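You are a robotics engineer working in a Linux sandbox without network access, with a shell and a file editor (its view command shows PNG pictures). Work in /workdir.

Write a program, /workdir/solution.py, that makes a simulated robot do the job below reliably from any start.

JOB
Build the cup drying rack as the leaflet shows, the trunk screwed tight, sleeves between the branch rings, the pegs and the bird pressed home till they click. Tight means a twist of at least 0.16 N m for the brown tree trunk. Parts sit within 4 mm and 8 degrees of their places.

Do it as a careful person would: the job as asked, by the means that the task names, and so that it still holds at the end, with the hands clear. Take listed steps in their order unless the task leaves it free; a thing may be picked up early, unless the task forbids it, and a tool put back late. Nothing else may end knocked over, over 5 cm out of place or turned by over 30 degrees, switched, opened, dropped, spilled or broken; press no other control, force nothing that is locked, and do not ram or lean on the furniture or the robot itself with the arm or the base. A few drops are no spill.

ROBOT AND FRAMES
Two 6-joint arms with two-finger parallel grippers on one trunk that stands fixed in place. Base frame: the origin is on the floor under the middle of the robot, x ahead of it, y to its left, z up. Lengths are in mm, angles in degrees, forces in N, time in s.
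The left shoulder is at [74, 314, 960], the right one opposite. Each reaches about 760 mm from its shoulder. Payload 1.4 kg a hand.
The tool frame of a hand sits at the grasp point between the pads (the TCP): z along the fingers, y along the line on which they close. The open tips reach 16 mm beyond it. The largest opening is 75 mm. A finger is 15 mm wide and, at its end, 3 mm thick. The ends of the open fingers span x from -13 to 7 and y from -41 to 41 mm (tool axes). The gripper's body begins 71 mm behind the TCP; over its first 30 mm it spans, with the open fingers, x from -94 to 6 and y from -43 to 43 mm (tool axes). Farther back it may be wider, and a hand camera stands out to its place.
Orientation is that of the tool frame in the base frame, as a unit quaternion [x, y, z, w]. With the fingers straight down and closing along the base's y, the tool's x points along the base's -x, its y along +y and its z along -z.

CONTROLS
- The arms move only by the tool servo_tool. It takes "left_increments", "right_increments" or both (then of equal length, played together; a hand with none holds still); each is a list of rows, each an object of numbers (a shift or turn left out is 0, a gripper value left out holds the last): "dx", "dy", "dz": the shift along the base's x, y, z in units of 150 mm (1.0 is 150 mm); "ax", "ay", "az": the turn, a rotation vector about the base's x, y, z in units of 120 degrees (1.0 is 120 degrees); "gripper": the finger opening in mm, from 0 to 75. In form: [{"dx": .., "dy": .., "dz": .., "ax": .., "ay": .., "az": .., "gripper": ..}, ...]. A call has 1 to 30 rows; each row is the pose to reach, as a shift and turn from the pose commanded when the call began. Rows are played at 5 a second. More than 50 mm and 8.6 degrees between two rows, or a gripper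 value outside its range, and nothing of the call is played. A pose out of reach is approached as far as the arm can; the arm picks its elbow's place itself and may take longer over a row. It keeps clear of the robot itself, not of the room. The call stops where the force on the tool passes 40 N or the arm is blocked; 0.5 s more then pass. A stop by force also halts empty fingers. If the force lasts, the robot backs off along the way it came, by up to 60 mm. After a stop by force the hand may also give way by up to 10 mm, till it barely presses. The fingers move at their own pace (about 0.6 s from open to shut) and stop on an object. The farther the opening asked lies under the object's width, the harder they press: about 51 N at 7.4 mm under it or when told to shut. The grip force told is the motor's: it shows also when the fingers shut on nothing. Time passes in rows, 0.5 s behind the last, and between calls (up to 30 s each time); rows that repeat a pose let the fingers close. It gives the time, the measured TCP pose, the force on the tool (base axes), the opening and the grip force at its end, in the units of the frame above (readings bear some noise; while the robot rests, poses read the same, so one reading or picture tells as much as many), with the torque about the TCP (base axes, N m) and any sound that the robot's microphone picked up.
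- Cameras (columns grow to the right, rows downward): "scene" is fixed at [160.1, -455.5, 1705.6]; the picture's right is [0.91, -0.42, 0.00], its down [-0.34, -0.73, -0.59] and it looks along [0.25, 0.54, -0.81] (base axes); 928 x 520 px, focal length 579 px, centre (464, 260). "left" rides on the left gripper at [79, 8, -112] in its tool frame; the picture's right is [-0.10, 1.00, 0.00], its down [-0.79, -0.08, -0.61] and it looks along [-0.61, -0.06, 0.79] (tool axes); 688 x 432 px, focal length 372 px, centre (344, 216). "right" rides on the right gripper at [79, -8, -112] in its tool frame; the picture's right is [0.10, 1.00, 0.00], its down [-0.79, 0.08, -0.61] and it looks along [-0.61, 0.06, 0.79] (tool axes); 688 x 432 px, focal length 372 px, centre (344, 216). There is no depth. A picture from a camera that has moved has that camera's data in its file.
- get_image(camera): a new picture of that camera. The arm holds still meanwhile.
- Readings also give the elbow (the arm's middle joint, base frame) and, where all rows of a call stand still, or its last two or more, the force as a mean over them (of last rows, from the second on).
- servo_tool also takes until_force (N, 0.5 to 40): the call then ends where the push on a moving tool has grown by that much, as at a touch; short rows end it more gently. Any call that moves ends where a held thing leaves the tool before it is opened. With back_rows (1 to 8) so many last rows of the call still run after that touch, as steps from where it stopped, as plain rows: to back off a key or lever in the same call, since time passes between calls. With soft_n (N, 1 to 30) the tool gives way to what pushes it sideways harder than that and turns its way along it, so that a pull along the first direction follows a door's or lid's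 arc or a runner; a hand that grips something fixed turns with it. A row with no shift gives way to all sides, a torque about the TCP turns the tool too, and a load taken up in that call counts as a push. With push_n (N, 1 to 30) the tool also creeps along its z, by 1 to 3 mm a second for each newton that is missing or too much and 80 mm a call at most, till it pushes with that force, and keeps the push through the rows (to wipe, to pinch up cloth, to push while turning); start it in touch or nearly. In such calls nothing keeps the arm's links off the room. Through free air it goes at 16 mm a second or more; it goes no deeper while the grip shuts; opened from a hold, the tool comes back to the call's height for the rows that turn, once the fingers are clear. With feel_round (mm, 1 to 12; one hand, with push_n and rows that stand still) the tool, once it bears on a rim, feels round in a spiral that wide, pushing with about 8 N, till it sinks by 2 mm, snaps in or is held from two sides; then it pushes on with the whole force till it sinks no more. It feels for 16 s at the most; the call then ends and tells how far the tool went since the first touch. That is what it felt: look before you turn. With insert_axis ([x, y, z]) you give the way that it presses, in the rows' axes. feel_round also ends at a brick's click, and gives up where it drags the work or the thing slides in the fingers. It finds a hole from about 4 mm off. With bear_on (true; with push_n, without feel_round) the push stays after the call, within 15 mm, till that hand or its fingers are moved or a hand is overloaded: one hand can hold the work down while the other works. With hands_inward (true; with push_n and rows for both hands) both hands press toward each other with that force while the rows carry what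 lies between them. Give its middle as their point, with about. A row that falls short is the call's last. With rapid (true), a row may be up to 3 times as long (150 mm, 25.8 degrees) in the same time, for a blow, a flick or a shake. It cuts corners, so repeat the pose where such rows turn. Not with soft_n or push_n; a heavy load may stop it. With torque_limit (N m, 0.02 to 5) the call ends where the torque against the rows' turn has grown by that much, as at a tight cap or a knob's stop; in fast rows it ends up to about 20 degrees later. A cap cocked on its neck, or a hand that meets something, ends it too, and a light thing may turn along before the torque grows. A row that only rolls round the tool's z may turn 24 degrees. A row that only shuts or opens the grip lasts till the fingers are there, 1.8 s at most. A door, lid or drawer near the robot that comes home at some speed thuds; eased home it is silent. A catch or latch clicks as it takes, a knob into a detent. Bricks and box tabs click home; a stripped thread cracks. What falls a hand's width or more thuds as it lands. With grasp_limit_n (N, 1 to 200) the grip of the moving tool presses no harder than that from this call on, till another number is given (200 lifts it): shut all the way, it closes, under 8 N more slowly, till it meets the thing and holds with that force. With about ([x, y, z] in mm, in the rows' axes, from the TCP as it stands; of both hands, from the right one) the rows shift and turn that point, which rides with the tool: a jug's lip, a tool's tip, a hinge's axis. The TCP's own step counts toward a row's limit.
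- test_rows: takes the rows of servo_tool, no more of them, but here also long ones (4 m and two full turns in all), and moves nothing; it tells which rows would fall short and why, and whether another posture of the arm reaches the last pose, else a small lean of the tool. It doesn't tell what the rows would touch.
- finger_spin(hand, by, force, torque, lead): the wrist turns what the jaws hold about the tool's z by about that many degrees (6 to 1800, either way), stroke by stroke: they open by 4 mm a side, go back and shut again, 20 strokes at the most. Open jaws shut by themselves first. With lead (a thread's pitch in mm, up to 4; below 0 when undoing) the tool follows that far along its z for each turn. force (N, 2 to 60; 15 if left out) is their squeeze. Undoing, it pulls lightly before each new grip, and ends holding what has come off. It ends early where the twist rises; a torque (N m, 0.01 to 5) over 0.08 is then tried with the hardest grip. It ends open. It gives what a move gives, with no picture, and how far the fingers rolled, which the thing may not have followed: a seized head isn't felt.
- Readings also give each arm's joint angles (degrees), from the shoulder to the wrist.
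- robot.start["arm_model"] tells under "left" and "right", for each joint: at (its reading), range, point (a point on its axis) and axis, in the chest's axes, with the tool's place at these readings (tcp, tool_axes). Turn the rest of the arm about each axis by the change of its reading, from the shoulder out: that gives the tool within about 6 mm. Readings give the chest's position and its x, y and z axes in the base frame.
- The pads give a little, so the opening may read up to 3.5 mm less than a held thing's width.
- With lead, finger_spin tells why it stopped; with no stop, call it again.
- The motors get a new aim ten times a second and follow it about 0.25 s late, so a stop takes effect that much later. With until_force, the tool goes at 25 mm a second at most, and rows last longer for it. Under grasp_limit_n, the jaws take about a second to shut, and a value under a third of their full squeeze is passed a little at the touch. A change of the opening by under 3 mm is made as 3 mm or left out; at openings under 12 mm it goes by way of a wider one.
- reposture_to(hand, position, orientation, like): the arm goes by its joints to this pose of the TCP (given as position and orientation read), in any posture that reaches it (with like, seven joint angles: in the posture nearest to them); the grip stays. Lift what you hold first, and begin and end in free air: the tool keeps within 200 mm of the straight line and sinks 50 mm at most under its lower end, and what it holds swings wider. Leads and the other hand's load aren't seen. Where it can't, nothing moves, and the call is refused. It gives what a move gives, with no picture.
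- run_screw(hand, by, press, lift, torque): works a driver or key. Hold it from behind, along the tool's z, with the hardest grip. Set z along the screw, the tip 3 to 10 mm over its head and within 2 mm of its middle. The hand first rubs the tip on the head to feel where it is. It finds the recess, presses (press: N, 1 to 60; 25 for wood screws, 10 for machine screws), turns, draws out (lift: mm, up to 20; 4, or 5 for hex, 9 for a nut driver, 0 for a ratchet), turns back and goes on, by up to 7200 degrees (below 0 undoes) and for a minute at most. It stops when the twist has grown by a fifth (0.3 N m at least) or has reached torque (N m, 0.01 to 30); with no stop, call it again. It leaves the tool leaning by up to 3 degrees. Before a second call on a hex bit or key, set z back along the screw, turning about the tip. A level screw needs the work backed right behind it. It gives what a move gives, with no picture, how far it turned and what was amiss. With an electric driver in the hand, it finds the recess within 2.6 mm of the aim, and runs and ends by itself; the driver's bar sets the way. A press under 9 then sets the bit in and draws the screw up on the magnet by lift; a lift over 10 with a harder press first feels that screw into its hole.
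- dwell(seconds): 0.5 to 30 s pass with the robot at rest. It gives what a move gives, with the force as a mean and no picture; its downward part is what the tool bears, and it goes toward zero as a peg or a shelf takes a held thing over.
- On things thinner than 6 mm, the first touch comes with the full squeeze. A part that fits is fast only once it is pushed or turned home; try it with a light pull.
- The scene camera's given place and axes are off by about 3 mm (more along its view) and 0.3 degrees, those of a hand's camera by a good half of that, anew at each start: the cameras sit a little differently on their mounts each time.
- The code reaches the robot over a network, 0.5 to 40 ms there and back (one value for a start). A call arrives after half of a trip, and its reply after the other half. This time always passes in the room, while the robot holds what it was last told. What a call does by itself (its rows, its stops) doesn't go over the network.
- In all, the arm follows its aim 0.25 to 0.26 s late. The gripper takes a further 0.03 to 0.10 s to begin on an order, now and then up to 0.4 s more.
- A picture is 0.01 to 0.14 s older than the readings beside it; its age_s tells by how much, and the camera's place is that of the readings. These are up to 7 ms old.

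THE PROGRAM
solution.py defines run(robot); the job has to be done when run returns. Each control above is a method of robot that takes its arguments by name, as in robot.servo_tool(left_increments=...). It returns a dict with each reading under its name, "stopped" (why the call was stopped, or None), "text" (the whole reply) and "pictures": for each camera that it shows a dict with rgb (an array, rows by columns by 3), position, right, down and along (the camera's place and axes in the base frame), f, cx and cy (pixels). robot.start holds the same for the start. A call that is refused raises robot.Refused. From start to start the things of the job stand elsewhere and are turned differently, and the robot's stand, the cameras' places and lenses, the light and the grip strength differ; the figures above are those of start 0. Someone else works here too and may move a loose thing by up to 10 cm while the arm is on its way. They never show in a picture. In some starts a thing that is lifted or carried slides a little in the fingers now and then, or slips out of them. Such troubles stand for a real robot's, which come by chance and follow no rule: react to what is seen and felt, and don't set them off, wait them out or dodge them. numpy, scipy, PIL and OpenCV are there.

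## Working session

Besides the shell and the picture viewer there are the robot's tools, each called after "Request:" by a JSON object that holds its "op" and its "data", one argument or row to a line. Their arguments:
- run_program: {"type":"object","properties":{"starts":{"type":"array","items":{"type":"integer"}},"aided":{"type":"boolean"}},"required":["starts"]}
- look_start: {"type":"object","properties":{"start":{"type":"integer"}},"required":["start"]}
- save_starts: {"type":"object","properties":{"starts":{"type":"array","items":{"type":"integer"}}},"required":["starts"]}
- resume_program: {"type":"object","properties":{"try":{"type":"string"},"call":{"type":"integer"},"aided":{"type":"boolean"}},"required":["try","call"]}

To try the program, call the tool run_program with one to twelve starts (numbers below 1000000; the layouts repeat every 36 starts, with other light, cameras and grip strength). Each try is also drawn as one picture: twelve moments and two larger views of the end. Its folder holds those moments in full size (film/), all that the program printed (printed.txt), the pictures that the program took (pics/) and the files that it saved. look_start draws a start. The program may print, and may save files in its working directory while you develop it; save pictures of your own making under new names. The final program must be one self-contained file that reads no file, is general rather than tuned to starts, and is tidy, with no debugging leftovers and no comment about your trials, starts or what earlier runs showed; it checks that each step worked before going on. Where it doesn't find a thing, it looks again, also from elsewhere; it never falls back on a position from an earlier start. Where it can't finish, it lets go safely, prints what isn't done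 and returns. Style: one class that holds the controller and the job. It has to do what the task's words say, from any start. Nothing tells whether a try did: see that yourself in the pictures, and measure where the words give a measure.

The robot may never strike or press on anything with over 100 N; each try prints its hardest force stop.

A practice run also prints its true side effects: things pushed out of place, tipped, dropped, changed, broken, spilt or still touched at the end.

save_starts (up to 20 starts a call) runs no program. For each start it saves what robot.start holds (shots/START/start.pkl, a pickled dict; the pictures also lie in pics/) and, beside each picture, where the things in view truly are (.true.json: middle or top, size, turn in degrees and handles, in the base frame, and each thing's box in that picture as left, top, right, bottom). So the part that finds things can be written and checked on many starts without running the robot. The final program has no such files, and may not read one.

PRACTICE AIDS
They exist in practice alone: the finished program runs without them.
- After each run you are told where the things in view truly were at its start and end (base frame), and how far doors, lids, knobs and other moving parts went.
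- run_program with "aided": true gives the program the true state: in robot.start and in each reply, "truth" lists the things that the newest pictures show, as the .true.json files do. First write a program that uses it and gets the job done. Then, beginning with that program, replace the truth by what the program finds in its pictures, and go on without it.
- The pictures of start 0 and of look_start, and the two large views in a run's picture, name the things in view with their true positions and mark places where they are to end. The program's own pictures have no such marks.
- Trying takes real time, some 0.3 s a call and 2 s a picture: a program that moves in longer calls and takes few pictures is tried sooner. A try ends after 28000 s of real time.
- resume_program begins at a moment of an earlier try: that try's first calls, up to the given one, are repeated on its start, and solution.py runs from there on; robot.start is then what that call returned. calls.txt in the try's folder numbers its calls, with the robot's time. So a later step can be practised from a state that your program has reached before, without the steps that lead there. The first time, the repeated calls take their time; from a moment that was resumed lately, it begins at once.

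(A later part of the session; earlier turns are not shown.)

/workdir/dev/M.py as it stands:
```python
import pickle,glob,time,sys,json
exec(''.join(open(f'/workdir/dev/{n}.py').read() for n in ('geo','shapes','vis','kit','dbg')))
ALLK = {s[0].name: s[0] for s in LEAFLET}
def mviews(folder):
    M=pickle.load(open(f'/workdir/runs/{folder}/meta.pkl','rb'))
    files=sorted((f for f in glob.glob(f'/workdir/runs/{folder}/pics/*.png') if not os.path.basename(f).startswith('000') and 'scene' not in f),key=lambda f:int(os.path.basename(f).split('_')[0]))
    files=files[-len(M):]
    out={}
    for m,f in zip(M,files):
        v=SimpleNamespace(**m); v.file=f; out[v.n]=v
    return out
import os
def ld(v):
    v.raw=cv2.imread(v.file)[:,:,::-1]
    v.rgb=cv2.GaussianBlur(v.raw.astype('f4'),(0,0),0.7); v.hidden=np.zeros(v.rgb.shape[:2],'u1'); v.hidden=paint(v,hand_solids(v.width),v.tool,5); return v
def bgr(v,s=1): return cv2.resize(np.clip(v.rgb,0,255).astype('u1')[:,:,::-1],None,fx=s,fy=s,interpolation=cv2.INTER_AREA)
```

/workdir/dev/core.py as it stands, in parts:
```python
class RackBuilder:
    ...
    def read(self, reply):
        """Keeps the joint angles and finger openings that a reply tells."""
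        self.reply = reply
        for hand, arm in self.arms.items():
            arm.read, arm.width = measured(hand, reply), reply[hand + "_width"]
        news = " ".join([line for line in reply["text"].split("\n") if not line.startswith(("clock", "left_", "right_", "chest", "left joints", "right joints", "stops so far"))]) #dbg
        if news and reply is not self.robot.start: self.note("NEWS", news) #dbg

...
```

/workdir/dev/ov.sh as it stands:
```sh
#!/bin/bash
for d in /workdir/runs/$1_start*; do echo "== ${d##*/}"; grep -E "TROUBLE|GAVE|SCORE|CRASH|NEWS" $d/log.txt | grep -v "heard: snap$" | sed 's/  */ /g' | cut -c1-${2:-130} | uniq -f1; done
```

Request:
{"op": "run_program", "data": {
  "starts": [1554,1558,1559,1560,1561,1563,1564,1565,1566,1567,1568,1571],
  "aided": true
}}

```text
start 1554: the program ran to its end; ended at 1480 s after 908 calls; force stops 0; side effects: none; picture: runs/073_start1554/film.png
truly, at the start (base frame, mm): green rack base middle [418.0, 62.0, 763.0], turned 25.0 degrees; white plate hoop middle [347.0, 398.0, 784.0], turned -89.0 degrees; white plate hoop middle [348.0, 358.0, 784.0], turned -89.0 degrees; white plate hoop middle [348.0, 318.0, 784.0], turned -89.0 degrees; white plate hoop middle [349.0, 278.0, 784.0], turned -89.0 degrees; blue spoon holder middle [305.0, -149.0, 775.0], turned 88.0 degrees; large green branch ring middle [499.0, -170.0, 762.0], turned 88.0 degrees; brown trunk sleeve middle [348.0, -255.0, 759.0], turned 88.0 degrees; medium orange branch ring middle [397.0, -162.0, 762.0], turned 88.0 degrees; brown trunk sleeve middle [361.0, -314.0, 759.0], turned -32.0 degrees; small pink branch ring middle [420.0, -297.0, 762.0], turned -81.0 degrees; short yellow peg middle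 [467.0, 415.0, 780.0], turned 91.0 degrees; short yellow peg middle [468.0, 365.0, 780.0], turned 91.0 degrees; short yellow peg middle [468.0, 315.0, 780.0], turned 91.0 degrees; short yellow peg middle [469.0, 265.0, 780.0], turned 91.0 degrees; tall teal peg middle [517.0, 415.0, 803.0], turned 91.0 degrees
truly, at the end (base frame, mm): green rack base middle [385.0, 64.0, 763.0], turned 48.0 degrees; white plate hoop middle [310.0, -20.0, 788.0], turned -132.0 degrees; white plate hoop middle [328.0, 0.0, 788.0], turned -132.0 degrees; white plate hoop middle [364.0, 41.0, 788.0], turned -132.0 degrees; white plate hoop middle [346.0, 21.0, 788.0], turned -132.0 degrees; blue spoon holder middle [429.0, 43.0, 779.0], turned 100.0 degrees; large green branch ring middle [367.0, 99.0, 858.0], turned 139.0 degrees; brown trunk sleeve middle [368.0, 99.0, 869.0], turned 129.0 degrees; medium orange branch ring middle [367.0, 98.0, 892.0], turned 138.0 degrees; brown trunk sleeve middle [367.0, 98.0, 903.0], turned -39.0 degrees; small pink branch ring middle [367.0, 98.0, 926.0], turned -42.0 degrees; short yellow peg middle [446.0, 103.0, 784.0], turned 52.0 degrees; short yellow peg middle [476.0, 77.0, 784.0], turned 73.0 degrees; tall teal peg middle [474.0, 135.0, 807.0], turned 54.0 degrees; tall teal peg middle [444.0, 161.0, 807.0], turned 58.0 degrees; tall teal peg middle [414.0, 188.0, 807.0], turned 69.0 degrees
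The rack is built.
seated 20 calls 908 real 2268

start 1558: the program ran to its end; ended at 1411 s after 833 calls; force stops 0; side effects: none; picture: runs/073_start1558/film.png
truly, at the start (base frame, mm): green rack base middle [365.0, 46.0, 763.0], turned 169.0 degrees; white plate hoop middle [299.0, 362.0, 784.0], turned -91.0 degrees; white plate hoop middle [298.0, 322.0, 784.0], turned -91.0 degrees; white plate hoop middle [297.0, 282.0, 784.0], turned -91.0 degrees; white plate hoop middle [297.0, 242.0, 784.0], turned -91.0 degrees; blue spoon holder middle [253.0, -207.0, 775.0], turned 92.0 degrees; large green branch ring middle [463.0, -229.0, 762.0], turned -101.0 degrees; brown trunk sleeve middle [307.0, -296.0, 759.0], turned -167.0 degrees; medium orange branch ring middle [346.0, -214.0, 762.0], turned 92.0 degrees; brown trunk sleeve middle [317.0, -378.0, 759.0], turned -89.0 degrees; small pink branch ring middle [375.0, -333.0, 762.0], turned 92.0 degrees; short yellow peg middle [419.0, 375.0, 780.0], turned 89.0 degrees; short yellow peg middle [418.0, 325.0, 780.0], turned 89.0 degrees; short yellow peg middle [417.0, 275.0, 780.0], turned 89.0 degrees; short yellow peg middle [416.0, 225.0, 780.0], turned 89.0 degrees; tall teal peg middle [469.0, 374.0, 803.0], turned 89.0 degrees
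truly, at the end (base frame, mm): green rack base middle [395.0, 24.0, 763.0], turned 46.0 degrees; white plate hoop middle [316.0, -56.0, 788.0], turned -134.0 degrees; white plate hoop middle [354.0, -18.0, 788.0], turned -134.0 degrees; white plate hoop middle [373.0, 2.0, 788.0], turned -135.0 degrees; white plate hoop middle [335.0, -37.0, 788.0], turned -135.0 degrees; blue spoon holder middle [438.0, -1.0, 779.0], turned 82.0 degrees; large green branch ring middle [379.0, 59.0, 858.0], turned -44.0 degrees; brown trunk sleeve middle [380.0, 58.0, 869.0], turned -150.0 degrees; medium orange branch ring middle [379.0, 58.0, 892.0], turned 136.0 degrees; brown trunk sleeve middle [379.0, 59.0, 903.0], turned 46.0 degrees; small pink branch ring middle [380.0, 58.0, 926.0], turned 135.0 degrees; short yellow peg middle [458.0, 59.0, 784.0], turned 47.0 degrees; short yellow peg middle [487.0, 31.0, 784.0], turned 48.0 degrees; short yellow peg middle [401.0, 115.0, 784.0], turned 56.0 degrees; short yellow peg middle [430.0, 87.0, 784.0], turned 36.0 degrees; tall teal peg middle [459.0, 117.0, 807.0], turned 53.0 degrees
The rack is built.
seated 20 calls 833 real 1996

start 1559: the program ran to its end; ended at 1472 s after 894 calls; force stops 0; side effects: none; picture: runs/073_start1559/film.png
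truly, at the start (base frame, mm): green rack base middle [490.0, 31.0, 763.0], turned -83.0 degrees; white plate hoop middle [456.0, 360.0, 784.0], turned -90.0 degrees; white plate hoop middle [456.0, 320.0, 784.0], turned -90.0 degrees; white plate hoop middle [456.0, 280.0, 784.0], turned -90.0 degrees; white plate hoop middle [456.0, 240.0, 784.0], turned -90.0 degrees; blue spoon holder middle [432.0, -187.0, 775.0], turned 88.0 degrees; large green branch ring middle [626.0, -207.0, 762.0], turned 88.0 degrees; brown trunk sleeve middle [492.0, -305.0, 759.0], turned 165.0 degrees; medium orange branch ring middle [525.0, -199.0, 762.0], turned 88.0 degrees; brown trunk sleeve middle [475.0, -348.0, 759.0], turned 88.0 degrees; small pink branch ring middle [548.0, -305.0, 762.0], turned -99.0 degrees; short yellow peg middle [576.0, 375.0, 780.0], turned 90.0 degrees; short yellow peg middle [576.0, 325.0, 780.0], turned 90.0 degrees; short yellow peg middle [576.0, 275.0, 780.0], turned 90.0 degrees; short yellow peg middle [576.0, 225.0, 780.0], turned 90.0 degrees; tall teal peg middle [626.0, 375.0, 803.0], turned 90.0 degrees
truly, at the end (base frame, mm): green rack base middle [483.0, 25.0, 763.0], turned 41.0 degrees; white plate hoop middle [439.0, -12.0, 788.0], turned -139.0 degrees; white plate hoop middle [459.0, 5.0, 788.0], turned -139.0 degrees; white plate hoop middle [418.0, -30.0, 788.0], turned -139.0 degrees; white plate hoop middle [398.0, -49.0, 788.0], turned -139.0 degrees; blue spoon holder middle [524.0, -2.0, 779.0], turned 101.0 degrees; large green branch ring middle [470.0, 62.0, 858.0], turned 131.0 degrees; brown trunk sleeve middle [470.0, 62.0, 869.0], turned -139.0 degrees; medium orange branch ring middle [470.0, 62.0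, 892.0], turned 129.0 degrees; brown trunk sleeve middle [470.0, 61.0, 903.0], turned 136.0 degrees; small pink branch ring middle [470.0, 61.0, 926.0], turned -50.0 degrees; short yellow peg middle [522.0, 87.0, 784.0], turned 14.0 degrees; short yellow peg middle [548.0, 57.0, 784.0], turned 51.0 degrees; short yellow peg middle [575.0, 26.0, 784.0], turned 59.0 degrees; short yellow peg middle [496.0, 117.0, 784.0], turned 78.0 degrees; tall teal peg middle [606.0, 54.0, 807.0], turned 58.0 degrees
The rack is built.
seated 20 calls 894 real 2105

start 1560: the program ran to its end; ended at 1388 s after 825 calls; force stops 0; side effects: none; picture: runs/073_start1560/film.png
truly, at the start (base frame, mm): green rack base middle [524.0, 59.0, 763.0], turned 28.0 degrees; white plate hoop middle [444.0, 413.0, 784.0], turned -93.0 degrees; white plate hoop middle [442.0, 373.0, 784.0], turned -93.0 degrees; white plate hoop middle [440.0, 333.0, 784.0], turned -93.0 degrees; white plate hoop middle [438.0, 293.0, 784.0], turned -93.0 degrees; blue spoon holder middle [422.0, -156.0, 775.0], turned 93.0 degrees; large green branch ring middle [618.0, -160.0, 762.0], turned 93.0 degrees; brown trunk sleeve middle [475.0, -258.0, 759.0], turned 93.0 degrees; medium orange branch ring middle [516.0, -161.0, 762.0], turned 93.0 degrees; brown trunk sleeve middle [478.0, -313.0, 759.0], turned 93.0 degrees; small pink branch ring middle [546.0, -279.0, 762.0], turned 93.0 degrees; short yellow peg middle [564.0, 422.0, 780.0], turned 87.0 degrees; short yellow peg middle [562.0, 372.0, 780.0], turned 87.0 degrees; short yellow peg middle [559.0, 322.0, 780.0], turned 87.0 degrees; short yellow peg middle [557.0, 272.0, 780.0], turned 87.0 degrees; tall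 teal peg middle [614.0, 419.0, 803.0], turned 87.0 degrees
truly, at the end (base frame, mm): green rack base middle [450.0, 84.0, 763.0], turned 40.0 degrees; white plate hoop middle [365.0, 12.0, 788.0], turned -140.0 degrees; white plate hoop middle [386.0, 29.0, 788.0], turned -139.0 degrees; white plate hoop middle [406.0, 47.0, 788.0], turned -140.0 degrees; white plate hoop middle [426.0, 64.0, 788.0], turned -140.0 degrees; blue spoon holder middle [492.0, 57.0, 779.0], turned 106.0 degrees; large green branch ring middle [438.0, 121.0, 858.0], turned 130.0 degrees; medium orange branch ring middle [438.0, 121.0, 892.0], turned 130.0 degrees; small pink branch ring middle [439.0, 120.0, 926.0], turned 131.0 degrees; short yellow peg middle [517.0, 114.0, 784.0], turned 49.0 degrees; short yellow peg middle [543.0, 84.0, 784.0], turned 43.0 degrees; short yellow peg middle [465.0, 175.0, 784.0], turned 75.0 degrees; short yellow peg middle [491.0, 145.0, 784.0], turned 23.0 degrees; tall teal peg middle [497.0, 202.0, 807.0], turned 39.0 degrees; tall teal peg middle [575.0, 111.0, 807.0], turned 59.0 degrees; tall teal peg middle [523.0, 172.0, 807.0], turned 58.0 degrees
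The rack is built.
seated 20 calls 825 real 2072

start 1561: the program ran to its end; ended at 1464 s after 884 calls; force stops 0; side effects: none; picture: runs/073_start1561/film.png
truly, at the start (base frame, mm): green rack base middle [518.0, 23.0, 763.0], turned 167.0 degrees; white plate hoop middle [463.0, 353.0, 784.0], turned -90.0 degrees; white plate hoop middle [463.0, 313.0, 784.0], turned -90.0 degrees; white plate hoop middle [462.0, 273.0, 784.0], turned -90.0 degrees; white plate hoop middle [462.0, 233.0, 784.0], turned -90.0 degrees; blue spoon holder middle [395.0, -190.0, 775.0], turned 90.0 degrees; large green branch ring middle [590.0, -206.0, 762.0], turned 90.0 degrees; brown trunk sleeve middle [431.0, -290.0, 759.0], turned -65.0 degrees; medium orange branch ring middle [488.0, -200.0, 762.0], turned 90.0 degrees; brown trunk sleeve middle [441.0, -350.0, 759.0], turned 90.0 degrees; small pink branch ring middle [511.0, -321.0, 762.0], turned 90.0 degrees; short yellow peg middle [583.0, 368.0, 780.0], turned 90.0 degrees; short yellow peg middle [583.0, 318.0, 780.0], turned 90.0 degrees; short yellow peg middle [582.0, 268.0, 780.0], turned 90.0 degrees; short yellow peg middle [582.0, 218.0, 780.0], turned 90.0 degrees; tall teal peg middle [633.0, 368.0, 803.0], turned 90.0 degrees
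truly, at the end (base frame, mm): green rack base middle [469.0, 25.0, 763.0], turned 50.0 degrees; white plate hoop middle [414.0, -40.0, 788.0], turned -130.0 degrees; white plate hoop middle [449.0, 1.0, 788.0], turned -131.0 degrees; white plate hoop middle [432.0, -20.0, 788.0], turned -130.0 degrees; white plate hoop middle [396.0, -61.0, 788.0], turned -130.0 degrees; blue spoon holder middle [515.0, 3.0, 779.0], turned 121.0 degrees; large green branch ring middle [451.0, 58.0, 858.0], turned 139.0 degrees; brown trunk sleeve middle [451.0, 58.0, 869.0], turned -26.0 degrees; medium orange branch ring middle [451.0, 58.0, 892.0], turned 139.0 degrees; brown trunk sleeve middle [451.0, 59.0, 903.0], turned 135.0 degrees; small pink branch ring middle [452.0, 58.0, 926.0], turned 140.0 degrees; short yellow peg middle [560.0, 39.0, 784.0], turned 54.0 degrees; short yellow peg middle [530.0, 65.0, 784.0], turned 56.0 degrees; short yellow peg middle [499.0, 91.0, 784.0], turned 39.0 degrees; tall teal peg middle [527.0, 123.0, 807.0], turned 58.0 degrees; tall teal peg middle [496.0, 149.0, 807.0], turned 64.0 degrees
The rack is built.
seated 20 calls 884 real 2198

start 1563: the program ran to its end; ended at 1456 s after 868 calls; force stops 0; side effects: none; picture: runs/073_start1563/film.png
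truly, at the start (base frame, mm): green rack base middle [417.0, 123.0, 763.0], turned 84.0 degrees; white plate hoop middle [389.0, 466.0, 784.0], turned -90.0 degrees; white plate hoop middle [389.0, 426.0, 784.0], turned -90.0 degrees; white plate hoop middle [388.0, 386.0, 784.0], turned -90.0 degrees; white plate hoop middle [388.0, 346.0, 784.0], turned -90.0 degrees; blue spoon holder middle [366.0, -95.0, 775.0], turned 90.0 degrees; large green branch ring middle [561.0, -110.0, 762.0], turned 90.0 degrees; brown trunk sleeve middle [413.0, -200.0, 759.0], turned 90.0 degrees; medium orange branch ring middle [459.0, -105.0, 762.0], turned 90.0 degrees; brown trunk sleeve middle [413.0, -255.0, 759.0], turned 90.0 degrees; small pink branch ring middle [483.0, -225.0, 762.0], turned 90.0 degrees; short yellow peg middle [509.0, 480.0, 780.0], turned 90.0 degrees; short yellow peg middle [509.0, 430.0, 780.0], turned 90.0 degrees; short yellow peg middle [508.0, 380.0, 780.0], turned 90.0 degrees; short yellow peg middle [508.0, 330.0, 780.0], turned 90.0 degrees; tall teal peg middle [559.0, 480.0, 803.0], turned 90.0 degrees
truly, at the end (base frame, mm): green rack base middle [422.0, 129.0, 763.0], turned 60.0 degrees; white plate hoop middle [367.0, 32.0, 788.0], turned -120.0 degrees; white plate hoop middle [380.0, 56.0, 788.0], turned -120.0 degrees; white plate hoop middle [394.0, 78.0, 788.0], turned -120.0 degrees; white plate hoop middle [407.0, 102.0, 788.0], turned -120.0 degrees; blue spoon holder middle [470.0, 117.0, 779.0], turned 109.0 degrees; large green branch ring middle [399.0, 159.0, 858.0], turned 151.0 degrees; brown trunk sleeve middle [398.0, 159.0, 869.0], turned 130.0 degrees; medium orange branch ring middle [398.0, 160.0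, 892.0], turned 151.0 degrees; brown trunk sleeve middle [398.0, 159.0, 903.0], turned 148.0 degrees; small pink branch ring middle [398.0, 159.0, 926.0], turned 150.0 degrees; short yellow peg middle [440.0, 200.0, 784.0], turned 32.0 degrees; short yellow peg middle [509.0, 160.0, 784.0], turned 62.0 degrees; short yellow peg middle [474.0, 180.0, 784.0], turned 72.0 degrees; tall teal peg middle [426.0, 256.0, 807.0], turned 60.0 degrees; tall teal peg middle [495.0, 216.0, 807.0], turned 58.0 degrees
The rack is built.
seated 20 calls 868 real 2112

start 1564: the program ran to its end; ended at 1362 s after 809 calls; force stops 0; side effects: none; picture: runs/073_start1564/film.png
truly, at the start (base frame, mm): green rack base middle [416.0, -79.0, 763.0], turned -146.0 degrees; white plate hoop middle [351.0, 257.0, 784.0], turned -90.0 degrees; white plate hoop middle [350.0, 217.0, 784.0], turned -90.0 degrees; white plate hoop middle [350.0, 177.0, 784.0], turned -90.0 degrees; white plate hoop middle [350.0, 137.0, 784.0], turned -90.0 degrees; blue spoon holder middle [319.0, -299.0, 775.0], turned 90.0 degrees; large green branch ring middle [528.0, -326.0, 762.0], turned 171.0 degrees; brown trunk sleeve middle [366.0, -405.0, 759.0], turned 90.0 degrees; medium orange branch ring middle [412.0, -310.0, 762.0], turned 90.0 degrees; brown trunk sleeve middle [366.0, -460.0, 759.0], turned 90.0 degrees; small pink branch ring middle [436.0, -430.0, 762.0], turned 90.0 degrees; short yellow peg middle [471.0, 272.0, 780.0], turned 90.0 degrees; short yellow peg middle [470.0, 222.0, 780.0], turned 90.0 degrees; short yellow peg middle [470.0, 172.0, 780.0], turned 90.0 degrees; short yellow peg middle [470.0, 122.0, 780.0], turned 90.0 degrees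; tall teal peg middle [521.0, 272.0, 803.0], turned 90.0 degrees
truly, at the end (base frame, mm): green rack base middle [369.0, -75.0, 763.0], turned 34.0 degrees; white plate hoop middle [343.0, -91.0, 788.0], turned -146.0 degrees; white plate hoop middle [320.0, -107.0, 788.0], turned -147.0 degrees; white plate hoop middle [298.0, -121.0, 788.0], turned -146.0 degrees; white plate hoop middle [275.0, -136.0, 788.0], turned -146.0 degrees; blue spoon holder middle [406.0, -108.0, 779.0], turned 119.0 degrees; large green branch ring middle [361.0, -37.0, 858.0], turned -147.0 degrees; medium orange branch ring middle [360.0, -37.0, 892.0], turned 123.0 degrees; small pink branch ring middle [361.0, -37.0, 926.0], turned 123.0 degrees; short yellow peg middle [460.0, -86.0, 784.0], turned 47.0 degrees; short yellow peg middle [438.0, -53.0, 784.0], turned 63.0 degrees; short yellow peg middle [416.0, -19.0, 784.0], turned 29.0 degrees; tall teal peg middle [495.0, -63.0, 807.0], turned 53.0 degrees; tall teal peg middle [473.0, -30.0, 807.0], turned 63.0 degrees; tall teal peg middle [451.0, 4.0, 807.0], turned 67.0 degrees; tall teal peg middle [429.0, 37.0, 807.0], turned 72.0 degrees
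The rack is built.
seated 20 calls 809 real 1966

start 1565: the program ran to its end; ended at 1605 s after 967 calls; force stops 0; side effects: none; picture: runs/073_start1565/film.png
truly, at the start (base frame, mm): green rack base middle [532.0, 14.0, 763.0], turned 82.0 degrees; white plate hoop middle [463.0, 390.0, 784.0], turned -99.0 degrees; white plate hoop middle [457.0, 350.0, 784.0], turned -99.0 degrees; white plate hoop middle [450.0, 311.0, 784.0], turned -99.0 degrees; white plate hoop middle [444.0, 271.0, 784.0], turned -99.0 degrees; blue spoon holder middle [411.0, -207.0, 775.0], turned 91.0 degrees; large green branch ring middle [615.0, -197.0, 762.0], turned -8.0 degrees; brown trunk sleeve middle [461.0, -311.0, 759.0], turned 91.0 degrees; medium orange branch ring middle [504.0, -215.0, 762.0], turned 91.0 degrees; brown trunk sleeve middle [462.0, -366.0, 759.0], turned 91.0 degrees; small pink branch ring middle [531.0, -334.0, 762.0], turned 91.0 degrees; short yellow peg middle [584.0, 386.0, 780.0], turned 81.0 degrees; short yellow peg middle [576.0, 336.0, 780.0], turned 81.0 degrees; short yellow peg middle [568.0, 287.0, 780.0], turned 81.0 degrees; short yellow peg middle [560.0, 238.0, 780.0], turned 81.0 degrees; tall teal peg middle [633.0, 378.0, 803.0], turned 81.0 degrees
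truly, at the end (base frame, mm): green rack base middle [488.0, 46.0, 763.0], turned 45.0 degrees; white plate hoop middle [408.0, -33.0, 788.0], turned -135.0 degrees; white plate hoop middle [427.0, -14.0, 788.0], turned -135.0 degrees; white plate hoop middle [446.0, 5.0, 788.0], turned -135.0 degrees; white plate hoop middle [466.0, 24.0, 788.0], turned -135.0 degrees; blue spoon holder middle [531.0, 21.0, 779.0], turned 111.0 degrees; large green branch ring middle [472.0, 82.0, 858.0], turned 44.0 degrees; brown trunk sleeve middle [473.0, 82.0, 869.0], turned 136.0 degrees; medium orange branch ring middle [472.0, 82.0, 892.0], turned 135.0 degrees; brown trunk sleeve middle [473.0, 81.0, 903.0], turned 142.0 degrees; short yellow peg middle [551.0, 81.0, 784.0], turned 50.0 degrees; short yellow peg middle [579.0, 53.0, 785.0], turned 49.0 degrees; tall teal peg middle [609.0, 82.0, 807.0], turned 54.0 degrees; tall teal peg middle [581.0, 111.0, 807.0], turned 61.0 degrees; brown tree trunk middle [472.0, 81.0, 852.0], turned 134.0 degrees; red bird middle [475.0, 84.0, 946.0], turned 49.0 degrees
The rack is built.
seated 20 calls 967 real 2287

start 1566: the program ran to its end; ended at 386 s after 170 calls; force stops 0; side effects: none; picture: runs/073_start1566/film.png
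truly, at the start (base frame, mm): green rack base middle [459.0, 77.0, 763.0], turned -32.0 degrees; white plate hoop middle [413.0, 437.0, 784.0], turned -98.0 degrees; white plate hoop middle [408.0, 397.0, 784.0], turned -98.0 degrees; white plate hoop middle [403.0, 358.0, 784.0], turned -98.0 degrees; white plate hoop middle [397.0, 318.0, 784.0], turned -98.0 degrees; blue spoon holder middle [357.0, -136.0, 775.0], turned 88.0 degrees; large green branch ring middle [551.0, -159.0, 762.0], turned 88.0 degrees; brown trunk sleeve middle [400.0, -243.0, 759.0], turned 88.0 degrees; medium orange branch ring middle [450.0, -150.0, 762.0], turned 88.0 degrees; brown trunk sleeve middle [397.0, -298.0, 759.0], turned 88.0 degrees; small pink branch ring middle [484.0, -277.0, 762.0], turned -44.0 degrees; short yellow peg middle [534.0, 436.0, 780.0], turned 82.0 degrees; short yellow peg middle [528.0, 386.0, 780.0], turned 82.0 degrees; short yellow peg middle [521.0, 337.0, 780.0], turned 82.0 degrees; short yellow peg middle [514.0, 287.0, 780.0], turned 82.0 degrees; tall teal peg middle [584.0, 429.0, 803.0], turned 82.0 degrees
truly, at the end (base frame, mm): green rack base middle [447.0, 76.0, 763.0], turned 50.0 degrees; white plate hoop middle [413.0, 437.0, 784.0], turned -98.0 degrees; white plate hoop middle [408.0, 397.0, 784.0], turned -98.0 degrees; white plate hoop middle [403.0, 358.0, 784.0], turned -98.0 degrees; white plate hoop middle [397.0, 318.0, 784.0], turned -98.0 degrees; blue spoon holder middle [357.0, -136.0, 775.0], turned 88.0 degrees; large green branch ring middle [551.0, -159.0, 762.0], turned 88.0 degrees; brown trunk sleeve middle [400.0, -243.0, 759.0], turned 88.0 degrees; medium orange branch ring middle [450.0, -150.0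, 762.0], turned 88.0 degrees; brown trunk sleeve middle [397.0, -298.0, 759.0], turned 88.0 degrees; small pink branch ring middle [484.0, -277.0, 762.0], turned -44.0 degrees; short yellow peg middle [534.0, 436.0, 780.0], turned 82.0 degrees; short yellow peg middle [528.0, 386.0, 780.0], turned 82.0 degrees; short yellow peg middle [521.0, 337.0, 780.0], turned 82.0 degrees; short yellow peg middle [514.0, 287.0, 780.0], turned 82.0 degrees; tall teal peg middle [584.0, 429.0, 803.0], turned 82.0 degrees
Not done or not sure: no trunk was found; not put in: trunk, yellow peg, yellow peg, yellow peg, yellow peg, teal peg, teal peg, teal peg, teal peg, hoop, hoop, hoop, hoop, holder, green ring, sleeve, orange ring, sleeve, pink ring, bird; the trunk is not screwed tight
seated 0 calls 170 real 512

start 1567: the program ran to its end; ended at 1527 s after 946 calls; force stops 0; side effects: none; picture: runs/073_start1567/film.png
truly, at the start (base frame, mm): green rack base middle [520.0, 53.0, 763.0], turned -2.0 degrees; white plate hoop middle [463.0, 434.0, 784.0], turned -97.0 degrees; white plate hoop middle [458.0, 395.0, 784.0], turned -97.0 degrees; white plate hoop middle [449.0, 315.0, 784.0], turned -97.0 degrees; blue spoon holder middle [425.0, -135.0, 775.0], turned 88.0 degrees; large green branch ring middle [619.0, -158.0, 762.0], turned 88.0 degrees; brown trunk sleeve middle [468.0, -242.0, 759.0], turned 88.0 degrees; medium orange branch ring middle [517.0, -149.0, 762.0], turned 88.0 degrees; brown trunk sleeve middle [466.0, -297.0, 759.0], turned 88.0 degrees; small pink branch ring middle [537.0, -270.0, 762.0], turned 88.0 degrees; short yellow peg middle [584.0, 435.0, 780.0], turned 83.0 degrees; short yellow peg middle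 [578.0, 385.0, 780.0], turned 83.0 degrees; short yellow peg middle [572.0, 336.0, 780.0], turned 83.0 degrees; short yellow peg middle [566.0, 286.0, 780.0], turned 83.0 degrees; tall teal peg middle [633.0, 429.0, 803.0], turned 83.0 degrees; tall teal peg middle [627.0, 380.0, 803.0], turned 83.0 degrees
truly, at the end (base frame, mm): green rack base middle [449.0, 92.0, 763.0], turned 53.0 degrees; white plate hoop middle [382.0, 2.0, 788.0], turned -127.0 degrees; white plate hoop middle [398.0, 24.0, 788.0], turned -127.0 degrees; white plate hoop middle [414.0, 45.0, 788.0], turned -127.0 degrees; white plate hoop middle [430.0, 67.0, 788.0], turned -127.0 degrees; blue spoon holder middle [496.0, 74.0, 779.0], turned 99.0 degrees; large green branch ring middle [428.0, 125.0, 858.0], turned 143.0 degrees; brown trunk sleeve middle [429.0, 124.0, 869.0], turned 128.0 degrees; medium orange branch ring middle [429.0, 125.0, 892.0], turned 144.0 degrees; brown trunk sleeve middle [428.0, 124.0, 903.0], turned 146.0 degrees; small pink branch ring middle [429.0, 124.0, 926.0], turned 143.0 degrees; short yellow peg middle [474.0, 160.0, 784.0], turned 25.0 degrees; short yellow peg middle [507.0, 136.0, 784.0], turned 55.0 degrees; short yellow peg middle [539.0, 112.0, 784.0], turned 65.0 degrees; tall teal peg middle [499.0, 194.0, 807.0], turned 61.0 degrees; tall teal peg middle [532.0, 170.0, 807.0], turned 56.0 degrees
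The rack is built.
seated 20 calls 946 real 2426

start 1568: the program ran to its end; ended at 1254 s after 751 calls; force stops 0; side effects: none; picture: runs/073_start1568/film.png
truly, at the start (base frame, mm): green rack base middle [424.0, 4.0, 763.0], turned 7.0 degrees; white plate hoop middle [334.0, 365.0, 784.0], turned -92.0 degrees; white plate hoop middle [333.0, 325.0, 784.0], turned -92.0 degrees; white plate hoop middle [331.0, 285.0, 784.0], turned -92.0 degrees; white plate hoop middle [329.0, 245.0, 784.0], turned -92.0 degrees; blue spoon holder middle [316.0, -177.0, 775.0], turned 86.0 degrees; large green branch ring middle [509.0, -205.0, 762.0], turned 86.0 degrees; brown trunk sleeve middle [356.0, -285.0, 759.0], turned 86.0 degrees; medium orange branch ring middle [408.0, -193.0, 762.0], turned 86.0 degrees; brown trunk sleeve middle [352.0, -340.0, 759.0], turned 86.0 degrees; small pink branch ring middle [424.0, -314.0, 762.0], turned 86.0 degrees; short yellow peg middle [455.0, 375.0, 780.0], turned 88.0 degrees; short yellow peg middle [453.0, 325.0, 780.0], turned 88.0 degrees; short yellow peg middle [451.0, 275.0, 780.0], turned 88.0 degrees; short yellow peg middle [449.0, 225.0, 780.0], turned 88.0 degrees; tall teal peg middle [505.0, 373.0, 803.0], turned 88.0 degrees
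truly, at the end (base frame, mm): green rack base middle [389.0, 26.0, 763.0], turned 37.0 degrees; white plate hoop middle [343.0, -10.0, 788.0], turned -142.0 degrees; white plate hoop middle [365.0, 7.0, 788.0], turned -143.0 degrees; white plate hoop middle [322.0, -25.0, 788.0], turned -142.0 degrees; white plate hoop middle [301.0, -42.0, 788.0], turned -143.0 degrees; blue spoon holder middle [429.0, -4.0, 779.0], turned 101.0 degrees; large green branch ring middle [379.0, 63.0, 858.0], turned 127.0 degrees; brown trunk sleeve middle [379.0, 63.0, 869.0], turned 129.0 degrees; medium orange branch ring middle [378.0, 63.0, 892.0], turned 127.0 degrees; brown trunk sleeve middle [379.0, 63.0, 903.0], turned 139.0 degrees; small pink branch ring middle [379.0, 63.0, 926.0], turned 128.0 degrees; short yellow peg middle [433.0, 84.0, 785.0], turned 14.0 degrees; short yellow peg middle [481.0, 21.0, 784.0], turned 44.0 degrees; short yellow peg middle [457.0, 53.0, 784.0], turned 57.0 degrees; short yellow peg middle [408.0, 116.0, 784.0], turned 73.0 degrees; tall teal peg middle [442.0, 142.0, 807.0], turned 46.0 degrees
The rack is built.
seated 20 calls 751 real 1787

start 1571: the program ran to its end; ended at 1270 s after 758 calls; force stops 0; side effects: none; picture: runs/073_start1571/film.png
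truly, at the start (base frame, mm): green rack base middle [415.0, -17.0, 763.0], turned -168.0 degrees; white plate hoop middle [356.0, 310.0, 784.0], turned -90.0 degrees; white plate hoop middle [356.0, 270.0, 784.0], turned -90.0 degrees; white plate hoop middle [356.0, 230.0, 784.0], turned -90.0 degrees; white plate hoop middle [356.0, 190.0, 784.0], turned -90.0 degrees; blue spoon holder middle [308.0, -216.0, 775.0], turned 88.0 degrees; large green branch ring middle [502.0, -236.0, 762.0], turned 88.0 degrees; brown trunk sleeve middle [352.0, -322.0, 759.0], turned 88.0 degrees; medium orange branch ring middle [400.0, -229.0, 762.0], turned 88.0 degrees; brown trunk sleeve middle [350.0, -377.0, 759.0], turned 88.0 degrees; small pink branch ring middle [421.0, -349.0, 762.0], turned 88.0 degrees; short yellow peg middle [476.0, 325.0, 780.0], turned 90.0 degrees; short yellow peg middle [476.0, 275.0, 780.0], turned 90.0 degrees; short yellow peg middle [476.0, 225.0, 780.0], turned 90.0 degrees; short yellow peg middle [476.0, 175.0, 780.0], turned 90.0 degrees; tall teal peg middle [526.0, 325.0, 803.0], turned 90.0 degrees
truly, at the end (base frame, mm): green rack base middle [401.0, -12.0, 763.0], turned 45.0 degrees; white plate hoop middle [379.0, -34.0, 788.0], turned -135.0 degrees; white plate hoop middle [361.0, -53.0, 788.0], turned -135.0 degrees; white plate hoop middle [342.0, -73.0, 788.0], turned -135.0 degrees; white plate hoop middle [322.0, -92.0, 788.0], turned -135.0 degrees; blue spoon holder middle [444.0, -36.0, 779.0], turned 103.0 degrees; large green branch ring middle [386.0, 24.0, 858.0], turned 135.0 degrees; brown trunk sleeve middle [386.0, 23.0, 869.0], turned 138.0 degrees; medium orange branch ring middle [386.0, 23.0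, 892.0], turned 135.0 degrees; brown trunk sleeve middle [386.0, 24.0, 903.0], turned -155.0 degrees; small pink branch ring middle [386.0, 23.0, 926.0], turned 135.0 degrees; short yellow peg middle [493.0, -5.0, 784.0], turned 47.0 degrees; short yellow peg middle [436.0, 51.0, 784.0], turned 30.0 degrees; short yellow peg middle [408.0, 80.0, 784.0], turned 67.0 degrees; short yellow peg middle [465.0, 23.0, 784.0], turned 61.0 degrees; tall teal peg middle [466.0, 81.0, 807.0], turned 54.0 degrees
The rack is built.
seated 20 calls 758 real 1837
```

```bash
cd /workdir; dev/ov.sh 073 150; cut -c1-330 runs/073_start1566/log.txt | head -40; cat > dev/w1.py <<'E'
exec(open('/workdir/dev/M.py').read())
ims=[]
V=mviews('073_start1566')
ns=[n for n,v in V.items() if v.hand=='right' and n>23][:4]
for n in ns:
    v=ld(V[n]); ims.append(v.raw[:,:,::-1])
cv2.imwrite('/workdir/dev/w1.png',np.vstack([np.hstack(ims[:2]),np.hstack(ims[2:])])); print(ns)
E
python3 dev/w1.py
```

```text
== 073_start1554
 908 SCORE 16 ok [] g1 o0 p0
== 073_start1558
 833 SCORE 16 ok [] g0 o0 p-1
== 073_start1559
 894 SCORE 16 ok [] g0 o-2 p-1
== 073_start1560
 98 TROUBLE a pose is out of the right arm's reach
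 825 SCORE 18 ok [] g0 o0 p1
== 073_start1561
 366 NEWS stopped in row 5 (left hand): the arm was blocked; the commanded pose is now the measured one
 639 TROUBLE the holder was not where it had been
 800 NEWS right hand out of reach, approached as far as the arm can: row 1 (row 1: the arm can't take that pose from this posture; short by 0.0 mm and
 884 SCORE 16 ok [] g-1 o-1 p0
== 073_start1563
 195 NEWS right hand out of reach, approached as far as the arm can: row 1 (row 1: the arm can't take that pose from this posture; short by 16.0 mm an
 196 TROUBLE the right arm stopped short (out of reach)
 594 TROUBLE the holder was not where it had been
 782 TROUBLE the pink ring does not sit right
 868 SCORE 16 ok [] g1 o1 p0
== 073_start1564
 809 SCORE 16 ok [] g-1 o-1 p-1
== 073_start1565
 967 SCORE 16 ok [] g-1 o0 p0
== 073_start1566
 57 NEWS stopped in row 19 (right hand): the held thing left the tool; the commanded pose is now the measured one
 57 TROUBLE the right arm stopped short (stopped in row 19 (right hand): the held thing left the tool; the commanded pose is now the measured one)
 73 TROUBLE no trunk was found
 165 GAVE UP 0 no trunk was found
 170 SCORE 17 BAD ['hoop [286, 258, -4] y32 t0', 'hoop [252, 236, -4] y32 t0', 'hoop [219, 215, -4] y32 t0', 'hoop [184, 194, -4] y32 t0', 'holder [-2
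== 073_start1567
 946 SCORE 16 ok [] g0 o1 p0
== 073_start1568
 751 SCORE 16 ok [] g0 o0 p1
== 073_start1571
 758 SCORE 16 ok [] g0 o0 p0
   3 search base 0.99 337 [455.81  67.8  772.05  -2.97  -1.1  -28.87]
  14 search base 1.00 353 [460.93  89.36 770.2    1.04  -0.59 -29.7 ]
  20 offsets [-0.1  0.5  0.7  1.  -2.   2.9 -1.   0.1  0.3  0.4  0.1  0.7  0.4  0.3  2.5  0.5  1.1 -0.4] rms [0.9 0.7 0.7 1.2 0.7 0.9]
  22 offsets [-0.1  0.5  0.7  1.  -2.   3.  -1.   0.2  0.3  0.4  0.   0.7  0.4  0.4  2.6  0.4  1.2 -0.6] rms [0.8 0.8 0.7 1.4 0.6 0.9]
  24 tray [ 453. -217.   -2.]
  26 tray [ 453. -217.   -2.]
  28 tray [ 453. -214.   -2.]
  31 tray [459. 380.  -7.]
  33 tray [459. 380.  -7.]
  35 tray [459. 380.  -7.]
  35 FOUND 20 [('gre', 548, -157, 0.92), ('sle', 395, -297, 1.0), ('sle', 397, -242, 1.0), ('hol', 353, -135, 0.94), ('pin', 481, -274, 0.91), ('bir', 332, -245, 0.82), ('tru', 560, -294, 0.7), ('ora', 443, -146, 0.93), ('yel', 526, 448, 1.0), ('tea', 566, 391, 0.95), ('tea', 575, 441, 0.88), ('hoo', 399, 408, 0.75), ('yel', 514
  35 CHECKPOINT surveyed t=172
  35 gap 25.848962902260723
  35 base off [-15.29   3.06   0.  ] 84.91962391054881
  35 gap 25.848962902260723
  35 haul left 14 of 14 tilt 15
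  42 hauled, off by [-2.2 -1.4  2.5 -0.6  0.2 -2.6]
  44   miss 10 [ 0.1  0.8  0.6 -0.1  0.   0.1] [-29.  49.  71.  43.   4.   1.]
  47 search base 1.00 377 [440.72  83.2  765.75   0.46   0.05  49.98]
  47 base off [-2.72  2.8   0.  ] 3.062586192549446
  47 CHECKPOINT step 0 t=195
  47 plan trunk [ 560. -294.  748.] worth 15.5 margin -0.7
  47 detour margin -0.7 [412.  49.  50.]
  47 take trunk [ 560. -294.  748.] tilt 30 z 112 [ 1. 37. 85. 28.  0.  1.]
  50   seen 1.00/204 [ 3.7 -1.9  1.  -0.6  0.1  0. ]
  53   grip 10.6 off [-1.2  0.6 -1.  -0.3 -0.1  0.1] moved [ 0.2 -0.1  0.9]
  54   miss 9 [-0.   0.9  0.5 -1.  -0.  -0. ] [ 0. 38. 81. 31.  0. -2.]
  55   miss 11 [-0.   1.   0.2  0.4 -0.1  0. ] [ 0. 37. 77. 37.  0. -2.]
  56   lifted held 0.99/129 by [-2.   0.1 -1.1  0.1  0.6 -0.1]
  56   enter margin 13.0 [49. 48. 58. 43. -1. -1.]
  57 NEWS stopped in row 19 (right hand): the held thing left the tool; the commanded pose is now the measured one
  57 STOP lead [-0.   0.7  0.2 -1.3 -1.2 -0.7] [-0.3, -0.1, 0.1]
  57 TROUBLE the right arm stopped short (stopped in row 19 (right hand): the held thing left the tool; the commanded pose is now the measured one)
  57 CHECKPOINT trouble t=216
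  61 search base 0.98 404 [443.26  80.52 765.21   0.03   0.03  49.99]
  61 gap 25.848962902260723
  61 base off [-5.26  5.48  0.  ] 3.055413025320405
  73 TROUBLE no trunk was found
  73 CHECKPOINT trouble t=240
  77 search base 0.98 408 [443.84  81.33 765.69   0.12  -0.08  49.99]
[24, 26, 28, 50]
```

View /workdir/dev/w1.png

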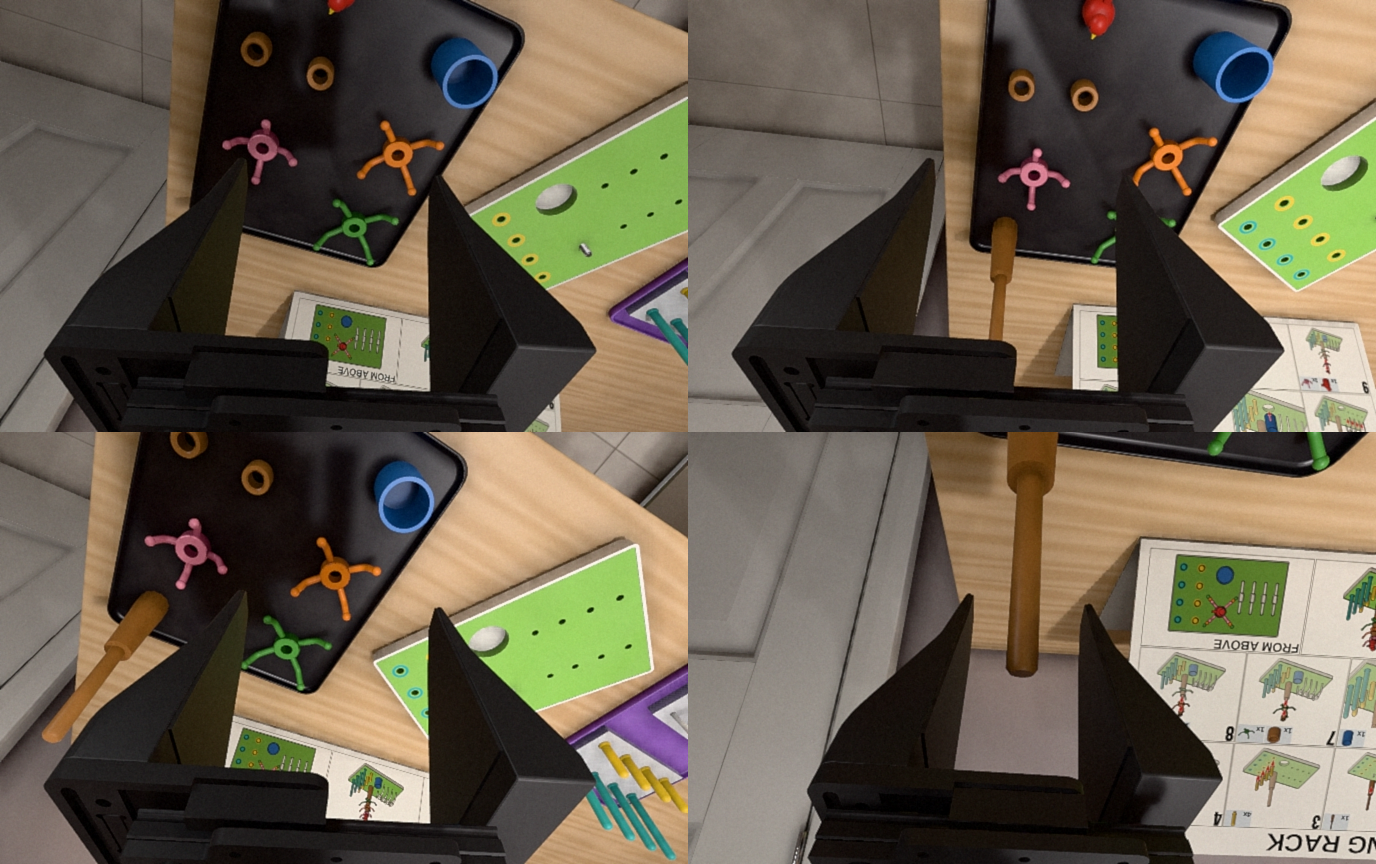

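```bash
cd /workdir; ls runs/073_start1566/film; grep -l "left the tool" runs/*/log.txt; for f in $(grep -l "left the tool" runs/*/log.txt); do echo $f; grep -B12 -m1 "left the tool" $f | grep -E " take " | tail -1 | cut -c1-80; tail -1 $f | cut -c1-100; done; cat > dev/w1.py <<'E'
exec(open('/workdir/dev/M.py').read())
V=mviews('073_start1566')
a=ld(V[61]).raw[:,:,::-1]
f=sorted(glob.glob('/workdir/runs/073_start1566/film/11_*'))
b=cv2.imread(f[-1]); b=cv2.resize(b,(int(b.shape[1]*432/b.shape[0]),432))
cv2.imwrite('/workdir/dev/w1.png',np.hstack([a,b]))
T=pickle.load(open('/workdir/runs/073_start1566/truth.pkl','rb'))
print([t for n,tr in T for t in tr if 'trunk' in t['name'] and 'sleeve' not in t['name']][-1])
E
python3 dev/w1.py; ls runs/*/log.txt | wc -l
```

```text
00_0s.png
01_23s.png
02_48s.png
03_76s.png
04_100s.png
05_122s.png
06_160s.png
07_197s.png
08_244s.png
09_296s.png
10_349s.png
11_386s.png
runs/041_start57/log.txt
runs/057_start1046/log.txt
runs/067_start1533/log.txt
runs/073_start1566/log.txt
runs/041_start57/log.txt
 624 take green ring [ 606. -141.  749.] tilt 30 z 21 [19. 65. 55. 36. 19. 36.]
 879 SCORE 16 BAD ['sleeve [-287, -295, -110] y0 t0', 'pink [1, -1, -20] y0 t0'] g-1 o-1 p0
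runs/057_start1046/log.txt
 229 take yellow peg [541. 116. 749.] tilt 25 z 47 [-21.  50.  77.  28.  -3.  -6
1250 SCORE 16 BAD ['yellow [120, 10, -32] y0 t92'] g0 o0 p0
runs/067_start1533/log.txt
  53 NEWS stopped in row 2 (left hand): the held thing left the tool; the commanded pose is now the 
runs/073_start1566/log.txt
  47 take trunk [ 560. -294.  748.] tilt 30 z 112 [ 1. 37. 85. 28.  0.  1.]
 170 SCORE 17 BAD ['hoop [286, 258, -4] y32 t0', 'hoop [252, 236, -4] y32 t0', 'hoop [219, 215, -4] 
217Traceback (most recent call last):
  File "/workdir/dev/w1.py", line 8, in <module>
    print([t for n,tr in T for t in tr if 'trunk' in t['name'] and 'sleeve' not in t['name']][-1])
          ~~~~~~~~~~~~~~~~~~~~~~~~~~~~~~~~~~~~~~~~~~~~~~~~~~~~~~~~~~~~~~~~~~~~~~~~~~~~~~~~~~~^^^^
IndexError: list index out of range
```

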